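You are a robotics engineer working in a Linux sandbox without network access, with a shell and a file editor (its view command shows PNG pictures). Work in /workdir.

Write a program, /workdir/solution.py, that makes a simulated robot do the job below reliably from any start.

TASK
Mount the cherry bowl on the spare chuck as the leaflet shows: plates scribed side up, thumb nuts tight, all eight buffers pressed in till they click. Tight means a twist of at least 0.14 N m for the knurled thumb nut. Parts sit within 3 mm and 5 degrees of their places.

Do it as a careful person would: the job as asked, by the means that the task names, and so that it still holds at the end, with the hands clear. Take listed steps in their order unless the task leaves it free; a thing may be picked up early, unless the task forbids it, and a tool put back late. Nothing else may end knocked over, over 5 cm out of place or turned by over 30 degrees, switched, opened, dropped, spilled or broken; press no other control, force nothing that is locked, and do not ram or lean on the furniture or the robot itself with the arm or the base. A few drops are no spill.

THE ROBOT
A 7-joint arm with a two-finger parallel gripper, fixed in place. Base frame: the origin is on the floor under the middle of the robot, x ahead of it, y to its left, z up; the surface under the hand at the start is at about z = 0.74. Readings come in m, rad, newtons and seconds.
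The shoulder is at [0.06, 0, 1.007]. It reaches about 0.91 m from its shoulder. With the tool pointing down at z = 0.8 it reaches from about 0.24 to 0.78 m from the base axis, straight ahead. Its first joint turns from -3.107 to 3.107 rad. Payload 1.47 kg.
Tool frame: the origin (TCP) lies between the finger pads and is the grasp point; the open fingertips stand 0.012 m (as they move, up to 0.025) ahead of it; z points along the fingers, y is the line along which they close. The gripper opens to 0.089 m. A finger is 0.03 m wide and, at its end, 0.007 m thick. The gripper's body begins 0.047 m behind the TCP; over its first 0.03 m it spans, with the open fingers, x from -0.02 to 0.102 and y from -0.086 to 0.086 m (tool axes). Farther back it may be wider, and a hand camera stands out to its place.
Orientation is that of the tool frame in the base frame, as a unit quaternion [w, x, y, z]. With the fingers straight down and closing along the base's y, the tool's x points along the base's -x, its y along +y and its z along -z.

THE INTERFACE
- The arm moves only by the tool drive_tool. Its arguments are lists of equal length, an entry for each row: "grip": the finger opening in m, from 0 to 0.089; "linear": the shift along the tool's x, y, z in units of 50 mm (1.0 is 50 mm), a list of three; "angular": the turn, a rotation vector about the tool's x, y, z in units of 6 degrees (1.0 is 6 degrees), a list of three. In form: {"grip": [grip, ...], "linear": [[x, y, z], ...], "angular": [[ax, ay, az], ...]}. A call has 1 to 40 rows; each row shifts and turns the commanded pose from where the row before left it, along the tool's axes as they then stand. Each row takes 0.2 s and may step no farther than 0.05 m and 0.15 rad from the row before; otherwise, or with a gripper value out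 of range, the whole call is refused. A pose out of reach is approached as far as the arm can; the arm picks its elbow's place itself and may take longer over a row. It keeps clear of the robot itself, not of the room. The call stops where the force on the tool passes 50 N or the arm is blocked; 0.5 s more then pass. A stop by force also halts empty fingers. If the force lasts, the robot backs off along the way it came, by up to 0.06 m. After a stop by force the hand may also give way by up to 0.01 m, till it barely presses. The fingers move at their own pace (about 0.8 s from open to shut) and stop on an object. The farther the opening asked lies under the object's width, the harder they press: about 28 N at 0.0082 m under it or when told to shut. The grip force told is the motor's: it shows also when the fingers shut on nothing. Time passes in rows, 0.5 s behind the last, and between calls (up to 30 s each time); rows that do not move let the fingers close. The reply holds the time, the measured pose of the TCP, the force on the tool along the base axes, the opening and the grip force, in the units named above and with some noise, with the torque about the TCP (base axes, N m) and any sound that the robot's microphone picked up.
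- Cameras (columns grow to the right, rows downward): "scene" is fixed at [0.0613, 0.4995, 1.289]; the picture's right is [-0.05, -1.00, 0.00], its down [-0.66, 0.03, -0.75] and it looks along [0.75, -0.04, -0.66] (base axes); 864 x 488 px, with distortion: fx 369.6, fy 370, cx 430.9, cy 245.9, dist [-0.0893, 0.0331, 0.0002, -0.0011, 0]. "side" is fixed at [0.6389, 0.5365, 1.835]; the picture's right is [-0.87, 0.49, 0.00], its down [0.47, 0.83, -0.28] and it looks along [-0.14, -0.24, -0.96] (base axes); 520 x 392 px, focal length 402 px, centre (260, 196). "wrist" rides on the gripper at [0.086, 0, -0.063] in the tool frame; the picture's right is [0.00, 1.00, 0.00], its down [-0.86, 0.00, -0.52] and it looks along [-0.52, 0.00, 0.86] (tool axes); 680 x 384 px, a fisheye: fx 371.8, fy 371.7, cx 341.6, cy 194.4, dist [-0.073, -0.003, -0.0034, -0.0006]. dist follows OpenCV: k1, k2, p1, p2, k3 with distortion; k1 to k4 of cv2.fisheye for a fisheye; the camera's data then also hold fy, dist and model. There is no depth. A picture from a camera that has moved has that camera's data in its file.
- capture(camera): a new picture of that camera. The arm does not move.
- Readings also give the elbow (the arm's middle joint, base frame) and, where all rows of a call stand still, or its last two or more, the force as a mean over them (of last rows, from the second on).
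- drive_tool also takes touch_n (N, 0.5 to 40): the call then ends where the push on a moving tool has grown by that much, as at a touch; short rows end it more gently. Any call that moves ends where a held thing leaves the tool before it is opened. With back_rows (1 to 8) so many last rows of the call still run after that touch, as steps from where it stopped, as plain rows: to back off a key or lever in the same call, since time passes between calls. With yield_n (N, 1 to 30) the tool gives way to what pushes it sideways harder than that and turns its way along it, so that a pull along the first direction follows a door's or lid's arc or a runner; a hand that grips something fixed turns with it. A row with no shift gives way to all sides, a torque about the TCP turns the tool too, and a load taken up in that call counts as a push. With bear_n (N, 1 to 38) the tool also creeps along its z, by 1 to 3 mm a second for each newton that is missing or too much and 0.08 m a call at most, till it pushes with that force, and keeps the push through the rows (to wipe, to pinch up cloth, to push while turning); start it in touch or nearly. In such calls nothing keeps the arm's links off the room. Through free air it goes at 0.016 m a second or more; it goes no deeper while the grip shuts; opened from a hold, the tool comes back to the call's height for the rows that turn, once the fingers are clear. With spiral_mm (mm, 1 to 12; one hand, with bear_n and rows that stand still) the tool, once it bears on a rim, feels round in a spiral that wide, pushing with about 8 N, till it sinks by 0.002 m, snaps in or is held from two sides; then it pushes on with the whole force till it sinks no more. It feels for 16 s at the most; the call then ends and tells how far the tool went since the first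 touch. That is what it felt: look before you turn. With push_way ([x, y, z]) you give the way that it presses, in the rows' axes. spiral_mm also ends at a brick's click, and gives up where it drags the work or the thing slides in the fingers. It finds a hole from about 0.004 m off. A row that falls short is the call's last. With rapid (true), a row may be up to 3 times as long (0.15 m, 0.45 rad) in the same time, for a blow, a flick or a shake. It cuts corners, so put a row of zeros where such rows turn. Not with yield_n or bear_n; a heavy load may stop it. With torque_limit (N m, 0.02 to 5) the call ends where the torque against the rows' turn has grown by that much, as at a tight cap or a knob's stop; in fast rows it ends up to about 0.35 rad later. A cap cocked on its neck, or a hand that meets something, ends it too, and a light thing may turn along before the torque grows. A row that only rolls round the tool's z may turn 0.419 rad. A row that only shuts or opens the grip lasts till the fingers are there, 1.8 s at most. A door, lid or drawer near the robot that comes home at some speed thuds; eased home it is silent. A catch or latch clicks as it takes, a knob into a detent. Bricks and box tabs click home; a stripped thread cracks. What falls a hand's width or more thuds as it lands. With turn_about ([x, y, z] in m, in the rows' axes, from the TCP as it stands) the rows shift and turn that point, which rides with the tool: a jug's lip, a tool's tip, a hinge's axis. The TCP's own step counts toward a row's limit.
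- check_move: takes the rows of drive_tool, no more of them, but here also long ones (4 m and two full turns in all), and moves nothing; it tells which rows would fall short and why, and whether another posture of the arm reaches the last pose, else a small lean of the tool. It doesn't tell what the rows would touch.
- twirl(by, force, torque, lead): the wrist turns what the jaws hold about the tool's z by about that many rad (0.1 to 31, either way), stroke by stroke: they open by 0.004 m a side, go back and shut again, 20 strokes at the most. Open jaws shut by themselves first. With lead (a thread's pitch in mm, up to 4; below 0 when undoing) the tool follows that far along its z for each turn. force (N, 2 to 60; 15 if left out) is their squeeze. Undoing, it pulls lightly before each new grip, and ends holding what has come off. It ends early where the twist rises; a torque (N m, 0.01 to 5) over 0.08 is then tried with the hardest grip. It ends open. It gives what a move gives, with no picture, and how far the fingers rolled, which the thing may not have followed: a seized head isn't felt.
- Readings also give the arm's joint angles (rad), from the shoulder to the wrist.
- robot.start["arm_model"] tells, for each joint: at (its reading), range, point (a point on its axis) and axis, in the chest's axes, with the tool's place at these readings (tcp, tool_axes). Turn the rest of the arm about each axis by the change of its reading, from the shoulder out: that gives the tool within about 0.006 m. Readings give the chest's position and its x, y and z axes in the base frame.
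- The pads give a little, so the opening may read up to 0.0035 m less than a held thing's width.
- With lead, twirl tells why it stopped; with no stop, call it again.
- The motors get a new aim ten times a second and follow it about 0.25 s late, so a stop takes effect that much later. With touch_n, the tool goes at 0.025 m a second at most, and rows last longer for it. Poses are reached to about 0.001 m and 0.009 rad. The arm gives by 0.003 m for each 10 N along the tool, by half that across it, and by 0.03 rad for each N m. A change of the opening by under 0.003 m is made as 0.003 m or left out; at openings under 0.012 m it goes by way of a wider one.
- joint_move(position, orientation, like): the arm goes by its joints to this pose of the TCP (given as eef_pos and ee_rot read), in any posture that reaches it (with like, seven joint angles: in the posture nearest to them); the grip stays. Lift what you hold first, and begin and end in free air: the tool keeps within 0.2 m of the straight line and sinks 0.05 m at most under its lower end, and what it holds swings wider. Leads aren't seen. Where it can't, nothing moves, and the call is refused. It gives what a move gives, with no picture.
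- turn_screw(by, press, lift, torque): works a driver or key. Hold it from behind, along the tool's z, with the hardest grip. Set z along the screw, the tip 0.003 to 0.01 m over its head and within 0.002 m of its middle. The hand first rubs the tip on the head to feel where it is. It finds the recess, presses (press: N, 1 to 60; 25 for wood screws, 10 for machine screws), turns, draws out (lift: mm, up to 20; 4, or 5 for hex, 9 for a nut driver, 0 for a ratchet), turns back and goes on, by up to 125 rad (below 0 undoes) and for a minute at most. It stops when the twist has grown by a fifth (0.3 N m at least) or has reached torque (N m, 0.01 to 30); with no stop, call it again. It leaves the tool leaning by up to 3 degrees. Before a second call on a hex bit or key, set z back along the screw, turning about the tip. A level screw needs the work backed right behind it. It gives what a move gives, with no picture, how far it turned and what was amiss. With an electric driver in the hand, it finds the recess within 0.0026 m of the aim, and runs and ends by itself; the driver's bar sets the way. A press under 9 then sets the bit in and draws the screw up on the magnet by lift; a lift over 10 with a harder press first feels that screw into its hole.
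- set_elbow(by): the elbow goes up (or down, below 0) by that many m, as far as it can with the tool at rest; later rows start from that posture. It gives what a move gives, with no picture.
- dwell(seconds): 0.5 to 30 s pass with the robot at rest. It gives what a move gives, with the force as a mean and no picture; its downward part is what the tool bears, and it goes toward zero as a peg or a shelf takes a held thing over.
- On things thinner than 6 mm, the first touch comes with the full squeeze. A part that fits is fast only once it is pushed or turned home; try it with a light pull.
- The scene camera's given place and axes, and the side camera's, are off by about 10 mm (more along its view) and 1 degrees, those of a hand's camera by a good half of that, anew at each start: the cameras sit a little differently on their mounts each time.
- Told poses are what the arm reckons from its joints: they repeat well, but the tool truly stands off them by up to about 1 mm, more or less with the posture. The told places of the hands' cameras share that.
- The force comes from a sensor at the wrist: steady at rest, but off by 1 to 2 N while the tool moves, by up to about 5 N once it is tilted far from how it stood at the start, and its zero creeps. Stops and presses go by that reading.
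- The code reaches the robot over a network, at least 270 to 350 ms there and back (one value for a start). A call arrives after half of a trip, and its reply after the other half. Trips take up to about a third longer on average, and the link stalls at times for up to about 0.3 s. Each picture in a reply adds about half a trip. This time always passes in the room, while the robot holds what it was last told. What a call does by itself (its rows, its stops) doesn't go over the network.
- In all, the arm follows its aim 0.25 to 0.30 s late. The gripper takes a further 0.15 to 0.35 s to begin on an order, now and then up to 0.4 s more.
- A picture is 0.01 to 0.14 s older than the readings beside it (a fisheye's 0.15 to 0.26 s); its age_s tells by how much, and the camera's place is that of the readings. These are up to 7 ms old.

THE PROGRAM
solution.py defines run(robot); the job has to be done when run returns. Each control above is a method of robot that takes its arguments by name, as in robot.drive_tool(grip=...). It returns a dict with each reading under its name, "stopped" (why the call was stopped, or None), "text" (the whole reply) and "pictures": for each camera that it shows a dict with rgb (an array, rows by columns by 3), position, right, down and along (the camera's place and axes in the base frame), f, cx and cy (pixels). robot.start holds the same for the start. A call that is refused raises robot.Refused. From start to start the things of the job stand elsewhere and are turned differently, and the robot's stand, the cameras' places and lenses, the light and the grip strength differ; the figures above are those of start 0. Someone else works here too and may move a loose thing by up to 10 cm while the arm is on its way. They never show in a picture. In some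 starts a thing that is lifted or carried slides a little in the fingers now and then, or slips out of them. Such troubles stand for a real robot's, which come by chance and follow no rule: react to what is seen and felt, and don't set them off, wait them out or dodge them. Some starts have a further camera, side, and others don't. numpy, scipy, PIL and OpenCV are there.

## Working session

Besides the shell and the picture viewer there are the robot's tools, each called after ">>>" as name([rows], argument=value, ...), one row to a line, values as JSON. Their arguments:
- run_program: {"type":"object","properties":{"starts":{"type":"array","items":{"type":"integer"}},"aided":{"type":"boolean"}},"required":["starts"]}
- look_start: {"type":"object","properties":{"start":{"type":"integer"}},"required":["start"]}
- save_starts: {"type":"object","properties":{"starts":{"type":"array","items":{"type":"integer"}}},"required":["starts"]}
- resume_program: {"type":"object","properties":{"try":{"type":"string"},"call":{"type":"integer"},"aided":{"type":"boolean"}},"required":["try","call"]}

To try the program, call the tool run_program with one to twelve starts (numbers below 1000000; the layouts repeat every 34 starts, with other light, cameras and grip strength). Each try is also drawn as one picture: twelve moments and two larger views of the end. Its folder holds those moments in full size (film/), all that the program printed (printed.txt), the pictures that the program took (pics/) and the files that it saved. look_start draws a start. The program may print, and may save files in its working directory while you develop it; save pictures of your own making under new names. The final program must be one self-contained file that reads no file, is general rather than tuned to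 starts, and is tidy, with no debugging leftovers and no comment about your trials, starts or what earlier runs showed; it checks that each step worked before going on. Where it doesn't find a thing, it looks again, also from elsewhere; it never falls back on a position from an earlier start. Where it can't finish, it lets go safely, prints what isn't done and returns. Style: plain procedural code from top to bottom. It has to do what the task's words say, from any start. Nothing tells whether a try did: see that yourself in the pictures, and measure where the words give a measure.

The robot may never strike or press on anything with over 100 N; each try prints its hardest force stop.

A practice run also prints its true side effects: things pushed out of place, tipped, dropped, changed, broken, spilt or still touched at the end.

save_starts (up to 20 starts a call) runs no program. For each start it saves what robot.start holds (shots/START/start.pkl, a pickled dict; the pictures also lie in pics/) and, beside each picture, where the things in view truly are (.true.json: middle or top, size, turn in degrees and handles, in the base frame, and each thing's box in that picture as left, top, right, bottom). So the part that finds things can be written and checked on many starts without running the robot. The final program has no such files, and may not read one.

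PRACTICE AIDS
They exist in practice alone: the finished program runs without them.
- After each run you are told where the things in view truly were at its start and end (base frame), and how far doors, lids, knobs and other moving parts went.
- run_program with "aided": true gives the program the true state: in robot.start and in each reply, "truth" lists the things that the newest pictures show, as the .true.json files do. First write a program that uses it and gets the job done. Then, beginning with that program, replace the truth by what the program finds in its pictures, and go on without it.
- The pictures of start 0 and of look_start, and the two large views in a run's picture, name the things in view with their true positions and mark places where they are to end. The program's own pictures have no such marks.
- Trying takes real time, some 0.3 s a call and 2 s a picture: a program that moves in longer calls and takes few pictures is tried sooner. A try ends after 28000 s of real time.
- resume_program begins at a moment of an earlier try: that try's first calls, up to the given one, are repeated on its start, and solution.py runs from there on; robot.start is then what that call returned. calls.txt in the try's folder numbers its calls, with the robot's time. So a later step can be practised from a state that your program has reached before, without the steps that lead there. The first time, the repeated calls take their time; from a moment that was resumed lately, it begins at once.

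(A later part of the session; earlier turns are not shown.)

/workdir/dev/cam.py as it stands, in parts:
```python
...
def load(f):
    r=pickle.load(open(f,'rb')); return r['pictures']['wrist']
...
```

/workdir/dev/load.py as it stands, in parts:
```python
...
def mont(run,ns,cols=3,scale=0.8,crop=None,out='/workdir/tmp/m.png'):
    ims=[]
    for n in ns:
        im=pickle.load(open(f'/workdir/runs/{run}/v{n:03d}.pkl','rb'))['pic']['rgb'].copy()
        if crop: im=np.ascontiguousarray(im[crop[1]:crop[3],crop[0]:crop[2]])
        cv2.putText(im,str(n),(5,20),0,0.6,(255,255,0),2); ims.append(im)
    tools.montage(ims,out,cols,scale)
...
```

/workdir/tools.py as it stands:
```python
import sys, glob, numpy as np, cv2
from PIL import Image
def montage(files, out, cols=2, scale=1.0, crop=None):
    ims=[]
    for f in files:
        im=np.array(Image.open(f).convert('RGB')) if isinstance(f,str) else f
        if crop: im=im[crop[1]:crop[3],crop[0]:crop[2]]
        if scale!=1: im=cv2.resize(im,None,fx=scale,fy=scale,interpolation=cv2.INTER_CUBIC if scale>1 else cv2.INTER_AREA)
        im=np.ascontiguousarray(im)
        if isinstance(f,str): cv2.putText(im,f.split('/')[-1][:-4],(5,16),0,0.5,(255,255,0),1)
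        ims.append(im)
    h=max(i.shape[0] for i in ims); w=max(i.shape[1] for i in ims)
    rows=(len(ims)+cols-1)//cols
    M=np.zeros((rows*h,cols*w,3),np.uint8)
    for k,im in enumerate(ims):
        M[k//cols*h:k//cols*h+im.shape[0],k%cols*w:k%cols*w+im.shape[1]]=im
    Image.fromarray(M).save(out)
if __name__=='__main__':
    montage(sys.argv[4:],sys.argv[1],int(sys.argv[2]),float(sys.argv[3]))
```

View /workdir/tmp/m.png

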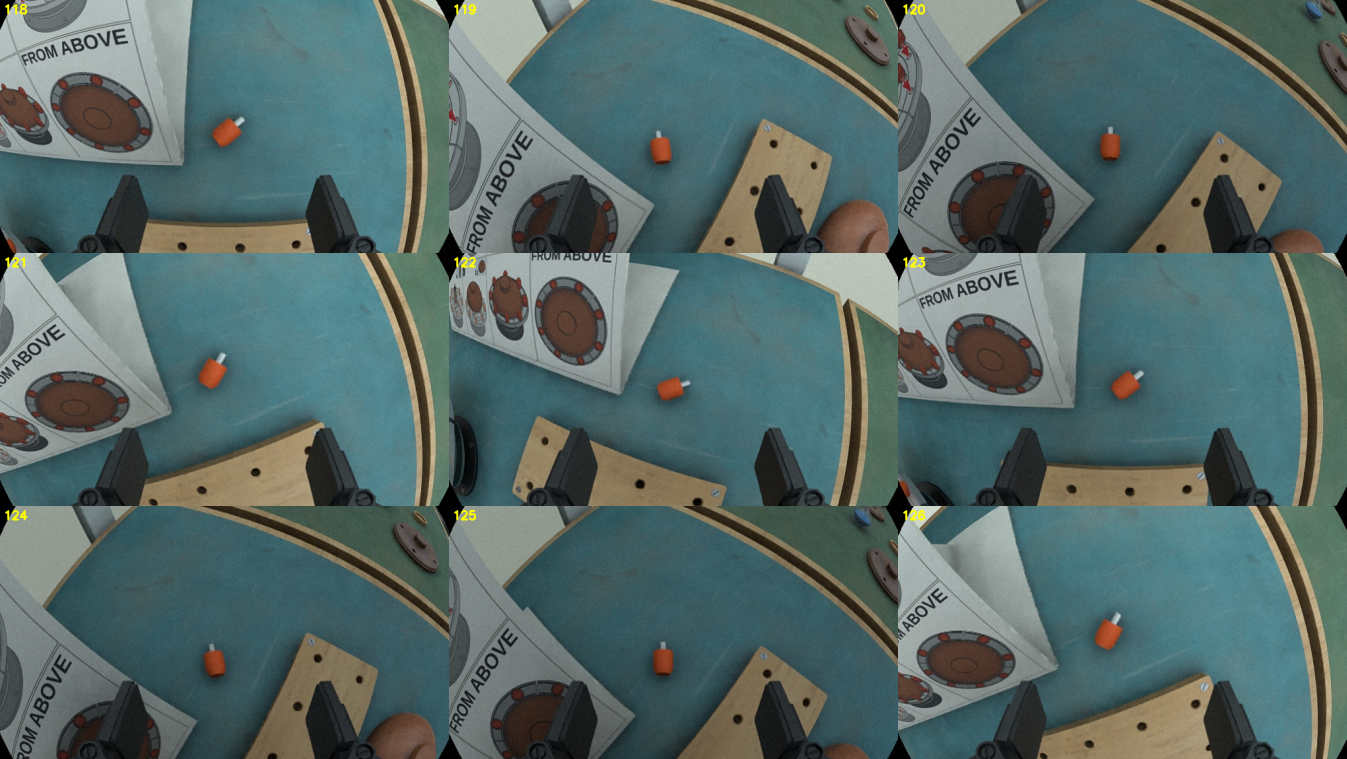

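```bash
cd /workdir && echo START6; W=170 ./LL 024_start6 570 608 | grep -v -E "route|joint|snap" | head -40; echo START48;  W=170 ./LL 024_start48 166 190 | grep -v -E "route|joint|snap" | head -20
```

```text
START6
START48
760 #167 PART nut [0.4035, 0.2784, 0.747] 0 direct
760 #168 drive 19 [0.4031, 0.2781, 0.8083] F [0.2, -0.3, -0.4] gap 0.0363 0.0 
765 #169 hover nut 0.5018 0.9318
765 #170 drive 4 {'touch_n': 4} [0.4039, 0.2786, 0.7682] F [0.3, -0.4, -0.5] gap 0.0363 0.1 
769 #171 drive 1 [0.4039, 0.2786, 0.7683] F [0.2, -0.4, -0.6] gap 0.0 20.5 
770 #172 drive 2 [0.4039, 0.2786, 0.7683] F [0.4, -0.4, -0.5] gap 0.0 21.0 
772 #173 drive 1 [0.4039, 0.2786, 0.7683] F [0.4, -0.3, -0.5] gap 0.0359 0.0 
773 #173 SETBACK the fingers did not shut on the nut
773 #174 drive 4 [0.4037, 0.2786, 0.8079] F [0.4, -0.3, -0.8] gap 0.0359 0.1 
775 #175 drive 8 [0.4058, 0.2671, 0.8503] F [0.5, -0.2, -0.5] gap 0.0888 0.1 
778 #177 drive 23 [0.4142, 0.2858, 0.8505] F [0.2, -0.4, -0.4] gap 0.0888 0.0 
784 #179 drive 12 [0.386, 0.2627, 0.8489] F [-0.7, -1.4, 0.2] gap 0.0888 0.1 
788 #181 drive 23 [0.3937, 0.2851, 0.8499] F [0.3, -0.3, -0.7] gap 0.0888 0.1 
794 #182 poses nut [(0, 0.007), (90, 0.007), (180, 0.009)] 0.009 False
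794 #182 tops [np.float64(0.0), np.float64(0.0), np.float64(0.0), np.float64(0.0)]
794 #182 LOCATE nut 0.0085 180 [0.4237, 0.2732, 0.747] 180.0
794 #183 drive 12 [0.4239, 0.246, 0.9459] F [1.0, -0.8, -3.2] gap 0.0888 0.1 
799 #185 drive 39 [0.429, 0.3587, 0.8508] F [0.2, -0.1, -0.6] gap 0.0888 0.0 
809 #187 drive 23 [0.4362, 0.3785, 0.8503] F [0.2, -0.3, -0.7] gap 0.0888 0.1 
815 #189 drive 13 [0.4104, 0.3523, 0.8487] F [-0.7, -1.2, 0.1] gap 0.0888 0.0 
```

```bash
cd /workdir && for n in 199 282 303 330 507 577 603 682; do W=210 ./LL 024_start66 $((n-2)) $n | grep -v -E "joint|snap|SETB" | tail -3; done; grep -E "PART|LOCATE" runs/024_start66/log.txt | awk '{print $2,$3,$4,$5,$6,$7,$8,$9,$10}' | sed -n '14,60p' | cut -c1-70 | paste - - | column -t -s$'\t'
```

```text
844 #197 drive 1 [0.2121, 0.6789, 0.7687] F [-0.7, 0.1, 0.6] gap 0.0216 28.0 
846 #198 drive 2 [0.2121, 0.6789, 0.7687] F [-0.7, 0.2, 0.6] gap 0.0216 27.8 
848 #199 drive 6 {'touch_n': 20} [0.2121, 0.6789, 0.7892] F [-0.4, 0.2, 0.0] gap 0.0 22.6 ['stopped in row 6: the held thing left the tool]
1351 #281 drive 6 {'touch_n': 20} [0.4536, 0.1464, 0.7899] F [0.2, 0.4, -0.5] gap 0.0179 27.7 
1353 #281 route 31 1.6701
1353 #282 drive 36 [0.4939, 0.1038, 0.7917] F [0.1, 0.4, -0.2] gap 0.0 20.2 ['stopped in row 8: the held thing left the tool]
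1407 #302 drive 6 {'touch_n': 20} [0.4755, 0.1199, 0.7897] F [0.3, 0.5, -0.8] gap 0.0179 27.9 
1410 #302 route 28 2.4112
1410 #303 drive 36 [0.4843, 0.148, 0.7939] F [0.6, 0.7, -0.3] gap 0.0 22.7 ['stopped in row 6: the held thing left the tool]
1493 #329 drive 6 {'touch_n': 20} [0.4756, 0.1283, 0.7886] F [-0.1, 0.4, -0.4] gap 0.0179 28.1 
1495 #329 route 20 0.814
1495 #330 drive 24 [0.4476, 0.0731, 0.7937] F [0.2, 0.6, -0.3] gap 0.0 22.7 ['stopped in row 7: the held thing left the tool]
1995 #505 route 65 3.6345
1995 #506 drive 35 [0.4971, 0.0902, 0.7959] F [0.2, 0.2, -0.2] gap 0.0176 27.9 
2007 #507 drive 35 [0.5612, 0.2842, 0.8678] F [0.4, 0.7, -0.6] gap 0.0 22.9 ['stopped in row 28: the held thing left the tool]
2231 #576 drive 6 {'touch_n': 20} [0.6519, -0.0197, 0.79] F [0.3, 0.2, -0.6] gap 0.0176 27.4 
2233 #576 route 24 1.8158
2233 #577 drive 30 [0.5635, 0.2675, 0.8566] F [-0.5, 0.2, -0.3] gap 0.0 22.3 ['heard: thud', 'stopped in row 24: the held thing left the tool]
2330 #601 route 48 3.4954
2330 #602 drive 27 [0.3064, 0.2459, 0.7931] F [0.4, 0.2, -0.5] gap 0.0176 27.5 
2342 #603 drive 27 [0.3039, 0.3401, 0.788] F [0.1, 0.2, -0.7] gap 0.0 20.6 ['stopped in row 20: the held thing left the tool]
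2568 #681 drive 6 {'touch_n': 20} [0.495, 0.1878, 0.7897] F [-0.3, 0.6, -0.4] gap 0.0176 27.9 
2570 #681 route 25 2.6853
2570 #682 drive 30 [0.4838, 0.2646, 0.8781] F [-0.1, 0.3, 0.2] gap 0.0 20.4 ['stopped in row 17: the held thing left the tool]bash: column: command not found
```

```bash
cd /workdir && sed -i 's|^d=.*|d=$(ls -d /workdir/runs/$1* \| head -1)|' LL; W=170 ./LL 024_start6 570 608 | grep -v -E "route|joint|snap" | head -44; python3 - <<'EOF'
exec(open('/workdir/dev/load.py').read())
mont('024_start6',[125,126,127,128,129,130],3,0.66)
EOF
```

```text
2189 #570 hover bowl 0.3107 0.913
2189 #571 drive 4 {'touch_n': 4} [0.4055, -0.3705, 0.812] F [0.9, -0.6, -0.4] gap 0.0581 0.0 
2192 #572 drive 1 [0.4055, -0.3705, 0.8122] F [0.6, -0.6, -0.4] gap 0.0451 27.7 
2194 #573 drive 2 [0.4056, -0.3704, 0.8122] F [0.6, -0.4, 0.0] gap 0.0451 27.6 
2196 #574 drive 6 {'touch_n': 20} [0.4054, -0.3704, 0.8321] F [0.8, -0.8, -1.5] gap 0.0451 28.3 
2198 #575 drive 33 [0.506, -0.0376, 0.9365] F [0.6, -0.6, -1.2] gap 0.0451 28.2 
2208 #576 drive 4 [0.5052, -0.037, 0.9331] F [0.4, -0.4, -1.0] gap 0.0451 27.2 
2210 #577 drive 18 {'touch_n': 4} [0.5056, -0.0365, 0.8966] F [0.8, -0.6, 0.5] gap 0.0451 27.9 ["stopped in row 15 TOUCH]
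2214 #577 touch [0.7502, 0.3734, 6.4006]
2214 #578 drive 8 {'bear_n': 5, 'yield_n': 1.5} [0.5056, -0.0368, 0.8965] F [-0.1, -0.5, 5.7] gap 0.0451 28.0 
2216 #578 bear [0.7502, 0.0734, 6.3006]
2216 #579 drive 5 {'bear_n': 8, 'spiral_mm': 4} [0.5045, -0.0382, 0.8945] F [-3.0, 2.8, 8.7] gap 0.0451 28.0 ['the tool went since the first touch: [-0.0011, -0.0012, -0.
2233 #579 spiral [-0.3498, -1.3266, 4.3006]
2233 #580 drive 4 [0.5028, -0.0406, 0.933] F [0.4, -0.9, -0.9] gap 0.0451 27.7 
2235 #581 drive 4 [0.5054, -0.0368, 0.9332] F [0.4, -0.6, -1.3] gap 0.0451 28.3 
2237 #582 drive 18 {'touch_n': 4} [0.5058, -0.0376, 0.9085] F [1.2, -2.8, -1.2] gap 0.0451 28.5 ["stopped in row 11 TOUCH]
2240 #582 touch [0.9502, -0.7266, 18.3006]
2240 #583 drive 8 {'bear_n': 5, 'yield_n': 1.5} [0.5074, -0.0401, 0.9053] F [1.1, -3.5, 2.8] gap 0.0451 27.8 
2242 #583 bear [2.5502, -3.2266, 15.1006]
2242 #584 drive 5 {'bear_n': 8, 'spiral_mm': 4} [0.5055, -0.0381, 0.8951] F [0.5, -0.6, -0.2] gap 0.0451 27.8 ['the tool went since the first touch: [-0.0016, 0.0023, -0.
2246 #584 spiral [0.6502, -1.2266, 4.9006]
2246 #585 drive 4 [0.5058, -0.0383, 0.9375] F [0.5, -0.7, -1.0] gap 0.0451 27.9 
2247 #585 SETBACK the bowl would not go in
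2247 #586 drive 3 [0.5056, -0.0385, 0.9569] F [0.7, -0.7, -1.2] gap 0.0451 28.2 
2249 #587 drive 33 [0.3884, -0.3678, 0.8312] F [0.4, -0.5, -1.0] gap 0.0451 27.6 
2259 #588 drive 10 {'touch_n': 2} [0.3881, -0.3672, 0.819] F [0.0, -0.2, 0.8] gap 0.0451 28.1 ["stopped in row 7 TOUCH]
2261 #589 drive 1 [0.3882, -0.3672, 0.8191] F [0.4, -0.7, -0.4] gap 0.0583 0.1 
2263 #590 drive 7 [0.3873, -0.3674, 0.8792] F [0.5, -0.9, -0.6] gap 0.0583 0.0 
2265 #591 drive 17 [0.3522, -0.3682, 0.8805] F [0.2, -0.4, -0.3] gap 0.0889 0.0 
2270 #592 PART bowl [0.3893, -0.3679, 0.79] 0 direct
2270 #593 drive 17 [0.3892, -0.3679, 0.8527] F [0.6, -0.7, -0.2] gap 0.0581 0.1 
2276 #594 hover bowl 0.4353 1.0
2276 #595 drive 4 {'touch_n': 4} [0.3897, -0.3681, 0.8117] F [0.3, -0.8, -0.3] gap 0.0581 0.1 
2279 #596 drive 1 [0.3897, -0.3682, 0.8119] F [0.3, -0.9, -0.2] gap 0.0455 28.4 
2282 #597 drive 2 [0.3897, -0.3682, 0.8119] F [0.3, -1.0, -0.3] gap 0.0455 28.1 
2283 #598 drive 6 {'touch_n': 20} [0.3896, -0.3684, 0.8317] F [0.7, -0.9, -1.2] gap 0.0455 28.0 
2285 #599 drive 33 [0.5054, -0.0363, 0.9343] F [0.6, -1.0, -0.9] gap 0.0455 27.8 
2295 #600 drive 4 [0.505, -0.0366, 0.9331] F [0.6, -0.7, -1.1] gap 0.0455 28.0 
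2297 #601 drive 18 {'touch_n': 4} [0.5052, -0.0363, 0.8899] F [0.4, -0.8, 0.3] gap 0.0455 28.1 ["stopped in row 17 TOUCH]
2301 #601 touch [0.2719, 0.2575, 0.0002]
2301 #602 drive 8 {'bear_n': 5, 'yield_n': 1.5} [0.5061, -0.0366, 0.8897] F [-0.9, -0.7, 6.7] gap 0.0455 27.9 
2304 #602 bear [1.1719, -0.0425, -0.1998]
2304 #603 drive 8 {'bear_n': 15, 'yield_n': 2} [0.5062, -0.0366, 0.8896] F [1.3, -0.9, 13.7] gap 0.0455 27.8 
2306 #604 drive 4 {'bear_n': 1, 'yield_n': 1} [0.504, -0.0363, 0.8895] F [1.1, -1.4, 0.4] gap 0.0455 28.1 
```

View /workdir/tmp/m.png

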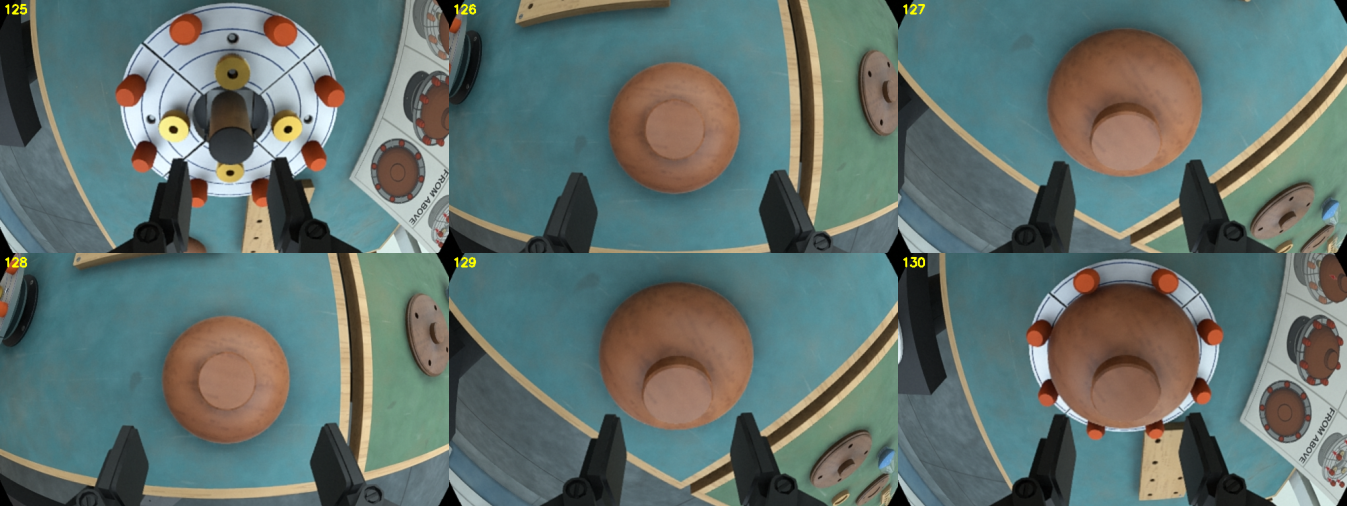

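>>> run_program(starts=[34,35,36,41,43,44,45,46,47,50,51,54])

```text
start 34: the program ran to its end; ended at 2237 s after 597 calls; force stops 0; side effects: none; picture: runs/027_start34/film.png
truly, at the start (base frame, m): quarter plate middle [0.446, 0.365, 0.746], turned -171.0 degrees; quarter plate middle [0.621, 0.415, 0.746], turned 91.0 degrees; quarter plate middle [0.382, 0.524, 0.746], turned 170.0 degrees; quarter plate middle [0.616, 0.629, 0.746], turned -44.0 degrees; padded support plug middle [0.429, 0.058, 0.775], turned 59.0 degrees; upturned cherry bowl middle [0.442, -0.078, 0.769], turned -168.0 degrees; knurled thumb nut middle [0.493, 0.478, 0.747], turned 128.0 degrees; knurled thumb nut middle [0.725, 0.403, 0.747], turned 126.0 degrees; knurled thumb nut middle [0.498, 0.524, 0.747], turned 138.0 degrees; knurled thumb nut middle [0.522, 0.594, 0.747], turned -38.0 degrees; rubber buffer middle [0.494, 0.097, 0.749], turned -119.0 degrees; rubber buffer middle [0.642, 0.176, 0.749], turned -118.0 degrees; rubber buffer middle [0.626, 0.124, 0.749], turned -9.0 degrees; rubber buffer middle [0.662, 0.026, 0.749], turned -27.0 degrees; rubber buffer middle [0.428, 0.131, 0.749], turned -111.0 degrees; rubber buffer middle [0.586, -0.203, 0.749], turned -140.0 degrees
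truly, at the end (base frame, m): quarter plate middle [0.453, 0.212, 0.812], turned -180.0 degrees; quarter plate middle [0.557, 0.212, 0.812], turned 0.0 degrees; quarter plate middle [0.505, 0.265, 0.812], turned 91.0 degrees; quarter plate middle [0.505, 0.161, 0.812], turned -90.0 degrees; padded support plug middle [0.505, 0.212, 0.819], turned 78.0 degrees; upturned cherry bowl middle [0.504, 0.212, 0.847], turned -137.0 degrees; knurled thumb nut middle [0.505, 0.253, 0.825], turned 107.0 degrees; knurled thumb nut middle [0.545, 0.213, 0.825], turned 62.0 degrees; knurled thumb nut middle [0.465, 0.213, 0.825], turned 84.0 degrees; knurled thumb nut middle [0.505, 0.173, 0.825], turned -155.0 degrees; rubber buffer middle [0.533, 0.145, 0.824], turned -73.0 degrees; rubber buffer middle [0.476, 0.281, 0.824], turned 110.0 degrees; rubber buffer middle [0.573, 0.241, 0.824], turned 78.0 degrees; rubber buffer middle [0.437, 0.184, 0.824], turned -3.0 degrees; rubber buffer middle [0.437, 0.241, 0.824], turned 139.0 degrees; rubber buffer middle [0.476, 0.145, 0.824], turned -107.0 degrees
The bowl is mounted.

start 35: the program ran to its end; ended at 2108 s after 532 calls; force stops 0; side effects: none; picture: runs/027_start35/film.png
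truly, at the start (base frame, m): quarter plate middle [0.379, 0.17, 0.746], turned -9.0 degrees; quarter plate middle [0.58, 0.145, 0.746], turned -175.0 degrees; quarter plate middle [0.507, 0.46, 0.746], turned -92.0 degrees; quarter plate middle [0.73, 0.325, 0.746], turned 170.0 degrees; padded support plug middle [0.724, -0.316, 0.775], turned -43.0 degrees; upturned cherry bowl middle [0.341, -0.035, 0.769], turned 171.0 degrees; knurled thumb nut middle [0.422, 0.339, 0.747], turned 127.0 degrees; knurled thumb nut middle [0.498, 0.313, 0.747], turned 140.0 degrees; knurled thumb nut middle [0.371, 0.344, 0.747], turned 100.0 degrees; knurled thumb nut middle [0.305, 0.133, 0.747], turned -131.0 degrees; rubber buffer middle [0.455, 0.134, 0.749], turned 150.0 degrees; rubber buffer middle [0.378, -0.224, 0.749], turned 152.0 degrees; rubber buffer middle [0.657, -0.014, 0.749], turned -69.0 degrees; rubber buffer middle [0.531, -0.413, 0.749], turned -33.0 degrees; rubber buffer middle [0.474, -0.147, 0.749], turned 166.0 degrees; rubber buffer middle [0.428, -0.296, 0.749], turned 69.0 degrees
truly, at the end (base frame, m): quarter plate middle [0.557, 0.013, 0.812], turned 0.0 degrees; quarter plate middle [0.453, 0.012, 0.812], turned 180.0 degrees; quarter plate middle [0.505, -0.039, 0.812], turned -91.0 degrees; quarter plate middle [0.505, 0.065, 0.812], turned 91.0 degrees; padded support plug middle [0.504, 0.012, 0.819], turned -4.0 degrees; upturned cherry bowl middle [0.504, 0.012, 0.847], turned -174.0 degrees; knurled thumb nut middle [0.545, 0.013, 0.825], turned 76.0 degrees; knurled thumb nut middle [0.505, 0.053, 0.825], turned 84.0 degrees; knurled thumb nut middle [0.505, -0.027, 0.825], turned 35.0 degrees; knurled thumb nut middle [0.465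, 0.013, 0.825], turned -152.0 degrees; rubber buffer middle [0.476, 0.081, 0.824], turned 105.0 degrees; rubber buffer middle [0.533, 0.082, 0.824], turned 116.0 degrees; rubber buffer middle [0.437, 0.041, 0.824], turned 150.0 degrees; rubber buffer middle [0.437, -0.016, 0.824], turned -138.0 degrees; rubber buffer middle [0.534, -0.056, 0.824], turned -75.0 degrees; rubber buffer middle [0.477, -0.055, 0.824], turned -120.0 degrees
The bowl is mounted.

start 36: the program ran to its end; ended at 2351 s after 616 calls; force stops 0; side effects: none; picture: runs/027_start36/film.png
truly, at the start (base frame, m): quarter plate middle [0.337, -0.105, 0.746], turned 100.0 degrees; quarter plate middle [0.436, 0.04, 0.746], turned -46.0 degrees; quarter plate middle [0.744, 0.268, 0.746], turned 18.0 degrees; quarter plate middle [0.502, 0.256, 0.746], turned 91.0 degrees; padded support plug middle [0.509, -0.248, 0.775], turned -96.0 degrees; upturned cherry bowl middle [0.409, -0.326, 0.769], turned -5.0 degrees; knurled thumb nut middle [0.32, 0.198, 0.747], turned -173.0 degrees; knurled thumb nut middle [0.548, 0.057, 0.747], turned -173.0 degrees; knurled thumb nut middle [0.376, 0.288, 0.747], turned 143.0 degrees; knurled thumb nut middle [0.472, 0.341, 0.747], turned 157.0 degrees; rubber buffer middle [0.587, -0.14, 0.749], turned -140.0 degrees; rubber buffer middle [0.527, -0.193, 0.749], turned -80.0 degrees; rubber buffer middle [0.347, -0.431, 0.749], turned -99.0 degrees; rubber buffer middle [0.406, -0.19, 0.749], turned 25.0 degrees; rubber buffer middle [0.587, 0.144, 0.749], turned 110.0 degrees; rubber buffer middle [0.646, -0.184, 0.749], turned 25.0 degrees
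truly, at the end (base frame, m): quarter plate middle [0.505, -0.139, 0.812], turned -90.0 degrees; quarter plate middle [0.453, -0.088, 0.812], turned 180.0 degrees; quarter plate middle [0.557, -0.087, 0.812], turned 0.0 degrees; quarter plate middle [0.505, -0.035, 0.812], turned 90.0 degrees; padded support plug middle [0.504, -0.087, 0.819], turned -81.0 degrees; upturned cherry bowl middle [0.504, -0.088, 0.847], turned 29.0 degrees; knurled thumb nut middle [0.465, -0.087, 0.825], turned 128.0 degrees; knurled thumb nut middle [0.505, -0.047, 0.825], turned 175.0 degrees; knurled thumb nut middle [0.545, -0.087, 0.825], turned 70.0 degrees; knurled thumb nut middle [0.505, -0.127, 0.825], turned 91.0 degrees; rubber buffer middle [0.437, -0.059, 0.824], turned 139.0 degrees; rubber buffer middle [0.573, -0.115, 0.824], turned -86.0 degrees; rubber buffer middle [0.477, -0.155, 0.824], turned -109.0 degrees; rubber buffer middle [0.533, -0.156, 0.824], turned -63.0 degrees; rubber buffer middle [0.477, -0.019, 0.824], turned 105.0 degrees; rubber buffer middle [0.574, -0.059, 0.824], turned 39.0 degrees
The bowl is mounted.

start 41: the program ran to its end; ended at 1949 s after 504 calls; force stops 0; side effects: none; picture: runs/027_start41/film.png
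truly, at the start (base frame, m): quarter plate middle [0.221, 0.517, 0.746], turned -39.0 degrees; quarter plate middle [0.353, 0.261, 0.746], turned -70.0 degrees; quarter plate middle [0.091, 0.592, 0.746], turned 24.0 degrees; quarter plate middle [0.345, 0.625, 0.746], turned -154.0 degrees; padded support plug middle [0.446, 0.23, 0.775], turned -111.0 degrees; upturned cherry bowl middle [0.592, 0.071, 0.769], turned -122.0 degrees; knurled thumb nut middle [0.369, 0.475, 0.747], turned -96.0 degrees; knurled thumb nut middle [0.255, 0.338, 0.747], turned 10.0 degrees; knurled thumb nut middle [0.179, 0.72, 0.747], turned 79.0 degrees; knurled thumb nut middle [0.261, 0.682, 0.747], turned -175.0 degrees; rubber buffer middle [0.528, 0.167, 0.749], turned -3.0 degrees; rubber buffer middle [0.435, 0.534, 0.749], turned 4.0 degrees; rubber buffer middle [0.662, 0.381, 0.749], turned 107.0 degrees; rubber buffer middle [0.699, 0.18, 0.749], turned -75.0 degrees; rubber buffer middle [0.59, 0.259, 0.749], turned 42.0 degrees; rubber buffer middle [0.543, 0.373, 0.749], turned -121.0 degrees
truly, at the end (base frame, m): quarter plate middle [0.491, 0.365, 0.812], turned -46.0 degrees; quarter plate middle [0.418, 0.364, 0.812], turned -135.0 degrees; quarter plate middle [0.417, 0.439, 0.812], turned 135.0 degrees; quarter plate middle [0.491, 0.439, 0.812], turned 45.0 degrees; padded support plug middle [0.454, 0.401, 0.819], turned -96.0 degrees; upturned cherry bowl middle [0.454, 0.4, 0.847], turned -93.0 degrees; knurled thumb nut middle [0.426, 0.43, 0.825], turned -116.0 degrees; knurled thumb nut middle [0.426, 0.373, 0.825], turned -6.0 degrees; knurled thumb nut middle [0.483, 0.373, 0.825], turned 8.0 degrees; knurled thumb nut middle [0.483, 0.43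, 0.825], turned 149.0 degrees; rubber buffer middle [0.426, 0.333, 0.824], turned -105.0 degrees; rubber buffer middle [0.386, 0.373, 0.824], turned -174.0 degrees; rubber buffer middle [0.523, 0.43, 0.824], turned 138.0 degrees; rubber buffer middle [0.523, 0.373, 0.824], turned -29.0 degrees; rubber buffer middle [0.426, 0.47, 0.824], turned 133.0 degrees; rubber buffer middle [0.386, 0.43, 0.824], turned 160.0 degrees
The bowl is mounted.

start 43: the program ran to its end; ended at 2043 s after 531 calls; force stops 0; side effects: none; picture: runs/027_start43/film.png
truly, at the start (base frame, m): quarter plate middle [0.372, 0.295, 0.746], turned -128.0 degrees; quarter plate middle [0.403, 0.605, 0.746], turned -17.0 degrees; quarter plate middle [0.089, 0.634, 0.746], turned 167.0 degrees; quarter plate middle [0.222, 0.724, 0.746], turned 6.0 degrees; padded support plug middle [0.435, 0.501, 0.775], turned -160.0 degrees; upturned cherry bowl middle [0.553, 0.134, 0.769], turned -37.0 degrees; knurled thumb nut middle [0.326, 0.472, 0.747], turned 72.0 degrees; knurled thumb nut middle [0.285, 0.525, 0.747], turned 142.0 degrees; knurled thumb nut middle [0.139, 0.502, 0.747], turned 178.0 degrees; knurled thumb nut middle [0.246, 0.457, 0.747], turned -143.0 degrees; rubber buffer middle [0.485, 0.223, 0.749], turned 50.0 degrees; rubber buffer middle [0.568, 0.418, 0.749], turned -170.0 degrees; rubber buffer middle [0.505, 0.299, 0.749], turned -170.0 degrees; rubber buffer middle [0.477, 0.539, 0.749], turned -121.0 degrees; rubber buffer middle [0.722, 0.33, 0.749], turned -21.0 degrees; rubber buffer middle [0.62, 0.4, 0.749], turned -122.0 degrees
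truly, at the end (base frame, m): quarter plate middle [0.417, 0.365, 0.812], turned -134.0 degrees; quarter plate middle [0.491, 0.438, 0.812], turned 45.0 degrees; quarter plate middle [0.417, 0.439, 0.812], turned 135.0 degrees; quarter plate middle [0.491, 0.365, 0.812], turned -45.0 degrees; padded support plug middle [0.454, 0.4, 0.819], turned -167.0 degrees; upturned cherry bowl middle [0.454, 0.401, 0.847], turned -6.0 degrees; knurled thumb nut middle [0.426, 0.43, 0.825], turned 52.0 degrees; knurled thumb nut middle [0.426, 0.373, 0.825], turned 118.0 degrees; knurled thumb nut middle [0.483, 0.373, 0.825], turned 127.0 degrees; knurled thumb nut middle [0.483, 0.43, 0.825], turned -179.0 degrees; rubber buffer middle [0.482, 0.333, 0.824], turned -59.0 degrees; rubber buffer middle [0.482, 0.47, 0.824], turned 147.0 degrees; rubber buffer middle [0.426, 0.333, 0.824], turned -115.0 degrees; rubber buffer middle [0.386, 0.43, 0.824], turned 175.0 degrees; rubber buffer middle [0.522, 0.43, 0.824], turned 117.0 degrees; rubber buffer middle [0.386, 0.373, 0.824], turned -155.0 degrees
The bowl is mounted.

start 44: the program ran to its end; ended at 2144 s after 563 calls; force stops 0; side effects: none; picture: runs/027_start44/film.png
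truly, at the start (base frame, m): quarter plate middle [0.357, 0.374, 0.746], turned 122.0 degrees; quarter plate middle [0.596, 0.468, 0.746], turned 113.0 degrees; quarter plate middle [0.423, 0.54, 0.746], turned 6.0 degrees; quarter plate middle [0.485, 0.222, 0.746], turned -147.0 degrees; padded support plug middle [0.593, 0.008, 0.775], turned -8.0 degrees; upturned cherry bowl middle [0.338, -0.202, 0.769], turned 112.0 degrees; knurled thumb nut middle [0.382, 0.07, 0.747], turned -173.0 degrees; knurled thumb nut middle [0.554, 0.339, 0.747], turned -153.0 degrees; knurled thumb nut middle [0.306, 0.14, 0.747], turned -116.0 degrees; knurled thumb nut middle [0.353, 0.49, 0.747], turned 101.0 degrees; rubber buffer middle [0.415, 0.005, 0.749], turned 92.0 degrees; rubber buffer middle [0.326, 0.057, 0.749], turned 82.0 degrees; rubber buffer middle [0.536, -0.28, 0.749], turned 13.0 degrees; rubber buffer middle [0.62, 0.116, 0.749], turned 22.0 degrees; rubber buffer middle [0.723, -0.316, 0.749], turned 119.0 degrees; rubber buffer middle [0.481, -0.055, 0.749], turned 71.0 degrees
truly, at the end (base frame, m): quarter plate middle [0.453, 0.062, 0.812], turned -180.0 degrees; quarter plate middle [0.558, 0.062, 0.812], turned 0.0 degrees; quarter plate middle [0.505, 0.011, 0.812], turned -90.0 degrees; quarter plate middle [0.505, 0.115, 0.812], turned 90.0 degrees; padded support plug middle [0.504, 0.063, 0.819], turned 38.0 degrees; upturned cherry bowl middle [0.504, 0.063, 0.847], turned 157.0 degrees; knurled thumb nut middle [0.505, 0.103, 0.825], turned -172.0 degrees; knurled thumb nut middle [0.545, 0.063, 0.825], turned 173.0 degrees; knurled thumb nut middle [0.465, 0.063, 0.825], turned -132.0 degrees; knurled thumb nut middle [0.505,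 0.023, 0.825], turned 36.0 degrees; rubber buffer middle [0.437, 0.034, 0.824], turned -138.0 degrees; rubber buffer middle [0.477, 0.131, 0.824], turned 106.0 degrees; rubber buffer middle [0.574, 0.091, 0.824], turned 62.0 degrees; rubber buffer middle [0.533, 0.131, 0.824], turned 88.0 degrees; rubber buffer middle [0.574, 0.034, 0.824], turned -30.0 degrees; rubber buffer middle [0.477, -0.005, 0.824], turned -95.0 degrees
The bowl is mounted.

start 45: the program ran to its end; ended at 2093 s after 548 calls; force stops 0; side effects: none; picture: runs/027_start45/film.png
truly, at the start (base frame, m): quarter plate middle [0.531, 0.177, 0.746], turned -32.0 degrees; quarter plate middle [0.438, 0.061, 0.746], turned 89.0 degrees; quarter plate middle [0.672, 0.08, 0.746], turned 12.0 degrees; quarter plate middle [0.548, 0.441, 0.746], turned -150.0 degrees; padded support plug middle [0.459, -0.129, 0.775], turned -116.0 degrees; upturned cherry bowl middle [0.415, -0.367, 0.769], turned -28.0 degrees; knurled thumb nut middle [0.617, 0.304, 0.747], turned 124.0 degrees; knurled thumb nut middle [0.57, 0.065, 0.747], turned 62.0 degrees; knurled thumb nut middle [0.377, 0.168, 0.747], turned 121.0 degrees; knurled thumb nut middle [0.629, 0.254, 0.747], turned 180.0 degrees; rubber buffer middle [0.553, -0.146, 0.749], turned -86.0 degrees; rubber buffer middle [0.609, -0.433, 0.749], turned 59.0 degrees; rubber buffer middle [0.643, -0.16, 0.749], turned 133.0 degrees; rubber buffer middle [0.452, -0.02, 0.749], turned -41.0 degrees; rubber buffer middle [0.38, -0.181, 0.749], turned 26.0 degrees; rubber buffer middle [0.501, -0.228, 0.749], turned 175.0 degrees
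truly, at the end (base frame, m): quarter plate middle [0.502, -0.038, 0.812], turned 180.0 degrees; quarter plate middle [0.555, 0.015, 0.812], turned 90.0 degrees; quarter plate middle [0.607, -0.037, 0.812], turned 0.0 degrees; quarter plate middle [0.555, -0.089, 0.812], turned -90.0 degrees; padded support plug middle [0.554, -0.037, 0.819], turned -99.0 degrees; upturned cherry bowl middle [0.553, -0.037, 0.847], turned 12.0 degrees; knurled thumb nut middle [0.595, -0.037, 0.825], turned 88.0 degrees; knurled thumb nut middle [0.555, -0.077, 0.825], turned 19.0 degrees; knurled thumb nut middle [0.555, 0.003, 0.825], turned 85.0 degrees; knurled thumb nut middle [0.515, -0.037, 0.825], turned 144.0 degrees; rubber buffer middle [0.527, -0.105, 0.824], turned -93.0 degrees; rubber buffer middle [0.583, 0.031, 0.824], turned 61.0 degrees; rubber buffer middle [0.527, 0.031, 0.824], turned -71.0 degrees; rubber buffer middle [0.486, -0.066, 0.824], turned -141.0 degrees; rubber buffer middle [0.623, -0.009, 0.824], turned -71.0 degrees; rubber buffer middle [0.486, -0.009, 0.824], turned 139.0 degrees
The bowl is mounted.

start 46: the program ran to its end; ended at 2161 s after 570 calls; force stops 0; side effects: none; picture: runs/027_start46/film.png
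truly, at the start (base frame, m): quarter plate middle [0.433, 0.356, 0.746], turned -33.0 degrees; quarter plate middle [0.475, 0.202, 0.746], turned 60.0 degrees; quarter plate middle [0.411, 0.566, 0.746], turned -72.0 degrees; quarter plate middle [0.628, 0.332, 0.746], turned -6.0 degrees; padded support plug middle [0.603, 0.117, 0.775], turned -61.0 degrees; upturned cherry bowl middle [0.41, -0.255, 0.769], turned -31.0 degrees; knurled thumb nut middle [0.583, 0.431, 0.747], turned -22.0 degrees; knurled thumb nut middle [0.335, 0.436, 0.747], turned 98.0 degrees; knurled thumb nut middle [0.51, 0.49, 0.747], turned -102.0 degrees; knurled thumb nut middle [0.332, 0.197, 0.747], turned -35.0 degrees; rubber buffer middle [0.371, 0.252, 0.749], turned 70.0 degrees; rubber buffer middle [0.699, -0.231, 0.749], turned -142.0 degrees; rubber buffer middle [0.617, -0.287, 0.749], turned -2.0 degrees; rubber buffer middle [0.594, -0.005, 0.749], turned -47.0 degrees; rubber buffer middle [0.357, 0.027, 0.749], turned -166.0 degrees; rubber buffer middle [0.455, -0.001, 0.749], turned -13.0 degrees
truly, at the end (base frame, m): quarter plate middle [0.505, 0.011, 0.812], turned -90.0 degrees; quarter plate middle [0.557, 0.063, 0.812], turned 0.0 degrees; quarter plate middle [0.505, 0.115, 0.812], turned 90.0 degrees; quarter plate middle [0.452, 0.063, 0.812], turned 179.0 degrees; padded support plug middle [0.504, 0.063, 0.819], turned -77.0 degrees; upturned cherry bowl middle [0.505, 0.063, 0.847], turned 15.0 degrees; knurled thumb nut middle [0.505, 0.103, 0.825], turned -58.0 degrees; knurled thumb nut middle [0.545, 0.063, 0.825], turned 31.0 degrees; knurled thumb nut middle [0.505, 0.023, 0.825], turned -153.0 degrees; knurled thumb nut middle [0.465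, 0.063, 0.825], turned -81.0 degrees; rubber buffer middle [0.477, 0.131, 0.824], turned 104.0 degrees; rubber buffer middle [0.573, 0.091, 0.824], turned 25.0 degrees; rubber buffer middle [0.436, 0.034, 0.824], turned -161.0 degrees; rubber buffer middle [0.534, -0.005, 0.824], turned -71.0 degrees; rubber buffer middle [0.436, 0.091, 0.824], turned 162.0 degrees; rubber buffer middle [0.573, 0.035, 0.824], turned -43.0 degrees
The bowl is mounted.

start 47: the program ran to its end; ended at 2266 s after 620 calls; force stops 0; side effects: none; picture: runs/027_start47/film.png
truly, at the start (base frame, m): quarter plate middle [0.351, 0.313, 0.746], turned 1.0 degrees; quarter plate middle [0.636, -0.023, 0.746], turned -84.0 degrees; quarter plate middle [0.618, 0.357, 0.746], turned -117.0 degrees; quarter plate middle [0.65, 0.128, 0.746], turned -97.0 degrees; padded support plug middle [0.62, -0.482, 0.775], turned -160.0 degrees; upturned cherry bowl middle [0.437, -0.467, 0.769], turned 11.0 degrees; knurled thumb nut middle [0.407, -0.005, 0.747], turned -137.0 degrees; knurled thumb nut middle [0.559, 0.203, 0.747], turned -71.0 degrees; knurled thumb nut middle [0.362, 0.159, 0.747], turned 126.0 degrees; knurled thumb nut middle [0.447, 0.297, 0.747], turned -137.0 degrees; rubber buffer middle [0.417, -0.094, 0.749], turned 87.0 degrees; rubber buffer middle [0.676, -0.151, 0.749], turned 24.0 degrees; rubber buffer middle [0.697, -0.364, 0.749], turned 44.0 degrees; rubber buffer middle [0.419, -0.323, 0.749], turned 145.0 degrees; rubber buffer middle [0.663, -0.223, 0.749], turned -154.0 degrees; rubber buffer middle [0.569, -0.239, 0.749], turned 34.0 degrees
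truly, at the end (base frame, m): quarter plate middle [0.555, -0.085, 0.812], turned 91.0 degrees; quarter plate middle [0.607, -0.137, 0.812], turned 2.0 degrees; quarter plate middle [0.555, -0.19, 0.812], turned -90.0 degrees; quarter plate middle [0.503, -0.138, 0.812], turned 180.0 degrees; padded support plug middle [0.554, -0.137, 0.819], turned -155.0 degrees; upturned cherry bowl middle [0.554, -0.137, 0.847], turned 42.0 degrees; knurled thumb nut middle [0.515, -0.137, 0.825], turned -157.0 degrees; knurled thumb nut middle [0.555, -0.097, 0.825], turned -107.0 degrees; knurled thumb nut middle [0.595, -0.137, 0.825], turned 72.0 degrees; knurled thumb nut middle [0.555, -0.177, 0.825], turned 157.0 degrees; rubber buffer middle [0.526, -0.069, 0.824], turned 106.0 degrees; rubber buffer middle [0.583, -0.068, 0.824], turned 48.0 degrees; rubber buffer middle [0.584, -0.206, 0.824], turned -150.0 degrees; rubber buffer middle [0.527, -0.206, 0.824], turned -134.0 degrees; rubber buffer middle [0.487, -0.166, 0.824], turned -136.0 degrees; rubber buffer middle [0.624, -0.165, 0.824], turned -146.0 degrees
The bowl is mounted.

start 50: the program ran to its end; ended at 2028 s after 554 calls; force stops 0; side effects: none; picture: runs/027_start50/film.png
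truly, at the start (base frame, m): quarter plate middle [0.298, 0.235, 0.746], turned 36.0 degrees; quarter plate middle [0.428, 0.419, 0.746], turned -120.0 degrees; quarter plate middle [0.177, 0.385, 0.746], turned 132.0 degrees; quarter plate middle [0.386, 0.698, 0.746], turned 5.0 degrees; padded support plug middle [0.396, 0.179, 0.775], turned -129.0 degrees; upturned cherry bowl middle [0.65, 0.005, 0.769], turned 143.0 degrees; knurled thumb nut middle [0.112, 0.464, 0.747], turned 61.0 degrees; knurled thumb nut middle [0.419, 0.552, 0.747], turned 42.0 degrees; knurled thumb nut middle [0.315, 0.5, 0.747], turned -110.0 degrees; knurled thumb nut middle [0.096, 0.408, 0.747], turned 135.0 degrees; rubber buffer middle [0.506, 0.137, 0.749], turned 92.0 degrees; rubber buffer middle [0.861, 0.114, 0.749], turned -5.0 degrees; rubber buffer middle [0.565, 0.099, 0.749], turned 169.0 degrees; rubber buffer middle [0.549, 0.411, 0.749], turned 28.0 degrees; rubber buffer middle [0.38, 0.122, 0.749], turned 134.0 degrees; rubber buffer middle [0.775, 0.269, 0.749], turned -142.0 degrees
truly, at the end (base frame, m): quarter plate middle [0.453, 0.332, 0.812], turned 135.0 degrees; quarter plate middle [0.453, 0.258, 0.812], turned -135.0 degrees; quarter plate middle [0.526, 0.332, 0.812], turned 45.0 degrees; quarter plate middle [0.527, 0.259, 0.812], turned -45.0 degrees; padded support plug middle [0.489, 0.295, 0.819], turned -144.0 degrees; upturned cherry bowl middle [0.489, 0.295, 0.847], turned 172.0 degrees; knurled thumb nut middle [0.518, 0.267, 0.825], turned -5.0 degrees; knurled thumb nut middle [0.461, 0.323, 0.825], turned 21.0 degrees; knurled thumb nut middle [0.518, 0.323, 0.825], turned -146.0 degrees; knurled thumb nut middle [0.461, 0.267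, 0.825], turned 69.0 degrees; rubber buffer middle [0.518, 0.227, 0.824], turned -49.0 degrees; rubber buffer middle [0.518, 0.364, 0.824], turned 101.0 degrees; rubber buffer middle [0.462, 0.364, 0.824], turned 132.0 degrees; rubber buffer middle [0.558, 0.324, 0.824], turned -58.0 degrees; rubber buffer middle [0.462, 0.227, 0.824], turned -92.0 degrees; rubber buffer middle [0.558, 0.267, 0.824], turned -30.0 degrees
The bowl is mounted.

start 51: the program ran to its end; ended at 2052 s after 557 calls; force stops 0; side effects: none; picture: runs/027_start51/film.png
truly, at the start (base frame, m): quarter plate middle [0.118, 0.571, 0.746], turned -142.0 degrees; quarter plate middle [0.324, 0.54, 0.746], turned 134.0 degrees; quarter plate middle [0.254, 0.361, 0.746], turned -130.0 degrees; quarter plate middle [0.233, 0.635, 0.746], turned -59.0 degrees; padded support plug middle [0.339, 0.302, 0.775], turned -141.0 degrees; upturned cherry bowl middle [0.522, 0.112, 0.769], turned 110.0 degrees; knurled thumb nut middle [0.043, 0.736, 0.747], turned 20.0 degrees; knurled thumb nut middle [0.184, 0.727, 0.747], turned -90.0 degrees; knurled thumb nut middle [0.315, 0.417, 0.747], turned 42.0 degrees; knurled thumb nut middle [0.128, 0.457, 0.747], turned 122.0 degrees; rubber buffer middle [0.349, 0.246, 0.749], turned 77.0 degrees; rubber buffer middle [0.428, 0.235, 0.749], turned 24.0 degrees; rubber buffer middle [0.505, 0.38, 0.749], turned -142.0 degrees; rubber buffer middle [0.427, 0.327, 0.749], turned 167.0 degrees; rubber buffer middle [0.516, 0.297, 0.749], turned 168.0 degrees; rubber buffer middle [0.813, 0.258, 0.749], turned -72.0 degrees
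truly, at the end (base frame, m): quarter plate middle [0.456, 0.4, 0.812], turned -45.0 degrees; quarter plate middle [0.382, 0.473, 0.812], turned 135.0 degrees; quarter plate middle [0.382, 0.399, 0.812], turned -135.0 degrees; quarter plate middle [0.456, 0.474, 0.812], turned 45.0 degrees; padded support plug middle [0.418, 0.436, 0.819], turned -141.0 degrees; upturned cherry bowl middle [0.418, 0.435, 0.847], turned 140.0 degrees; knurled thumb nut middle [0.447, 0.408, 0.825], turned -50.0 degrees; knurled thumb nut middle [0.447, 0.465, 0.825], turned -153.0 degrees; knurled thumb nut middle [0.391, 0.465, 0.825], turned 42.0 degrees; knurled thumb nut middle [0.391, 0.408, 0.825], turned 87.0 degrees; rubber buffer middle [0.391, 0.505, 0.824], turned 108.0 degrees; rubber buffer middle [0.391, 0.368, 0.824], turned -95.0 degrees; rubber buffer middle [0.447, 0.369, 0.824], turned -50.0 degrees; rubber buffer middle [0.351, 0.465, 0.824], turned 175.0 degrees; rubber buffer middle [0.35, 0.408, 0.824], turned -155.0 degrees; rubber buffer middle [0.447, 0.505, 0.824], turned -85.0 degrees
The bowl is mounted.

start 54: the program ran to its end; ended at 565 s after 206 calls; force stops 0; side effects: none; picture: runs/027_start54/film.png
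truly, at the start (base frame, m): quarter plate middle [0.224, 0.332, 0.746], turned -132.0 degrees; quarter plate middle [0.302, 0.472, 0.746], turned -28.0 degrees; quarter plate middle [0.144, 0.483, 0.746], turned 164.0 degrees; quarter plate middle [0.106, 0.63, 0.746], turned -65.0 degrees; padded support plug middle [0.319, 0.17, 0.775], turned 68.0 degrees; upturned cherry bowl middle [0.504, 0.19, 0.769], turned -109.0 degrees; knurled thumb nut middle [-0.018, 0.703, 0.747], turned -163.0 degrees; knurled thumb nut middle [0.022, 0.495, 0.747], turned 17.0 degrees; knurled thumb nut middle [0.224, 0.696, 0.747], turned 144.0 degrees; knurled thumb nut middle [0.269, 0.758, 0.747], turned 174.0 degrees; rubber buffer middle [0.372, 0.231, 0.749], turned 25.0 degrees; rubber buffer middle [0.525, 0.044, 0.749], turned 47.0 degrees; rubber buffer middle [0.588, 0.047, 0.749], turned 121.0 degrees; rubber buffer middle [0.314, 0.332, 0.749], turned -36.0 degrees; rubber buffer middle [0.739, 0.313, 0.749], turned -157.0 degrees; rubber buffer middle [0.325, 0.248, 0.749], turned 21.0 degrees
truly, at the end (base frame, m): quarter plate middle [0.347, 0.365, 0.812], turned -133.0 degrees; quarter plate middle [0.302, 0.472, 0.746], turned -28.0 degrees; quarter plate middle [0.347, 0.438, 0.812], turned 135.0 degrees; quarter plate middle [0.421, 0.438, 0.812], turned 45.0 degrees; padded support plug middle [0.319, 0.17, 0.775], turned 68.0 degrees; upturned cherry bowl middle [0.504, 0.19, 0.769], turned -109.0 degrees; knurled thumb nut middle [-0.018, 0.703, 0.747], turned -163.0 degrees; knurled thumb nut middle [0.022, 0.495, 0.747], turned 17.0 degrees; knurled thumb nut middle [0.224, 0.696, 0.747], turned 144.0 degrees; knurled thumb nut middle [0.269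, 0.758, 0.747], turned 174.0 degrees; rubber buffer middle [0.372, 0.231, 0.749], turned 25.0 degrees; rubber buffer middle [0.525, 0.044, 0.749], turned 47.0 degrees; rubber buffer middle [0.588, 0.047, 0.749], turned 121.0 degrees; rubber buffer middle [0.168, 0.402, 0.749], turned -50.0 degrees; rubber buffer middle [0.739, 0.313, 0.749], turned -157.0 degrees; rubber buffer middle [0.325, 0.248, 0.749], turned 21.0 degrees
Stopped: not all plates could be seated.
Not done: plate, 1 of 4.
Not done: nut, 4 of 4.
Not done: buffer, 8 of 8.
Not done: plug, 1 of 1.
Not done: bowl, 1 of 1.
```

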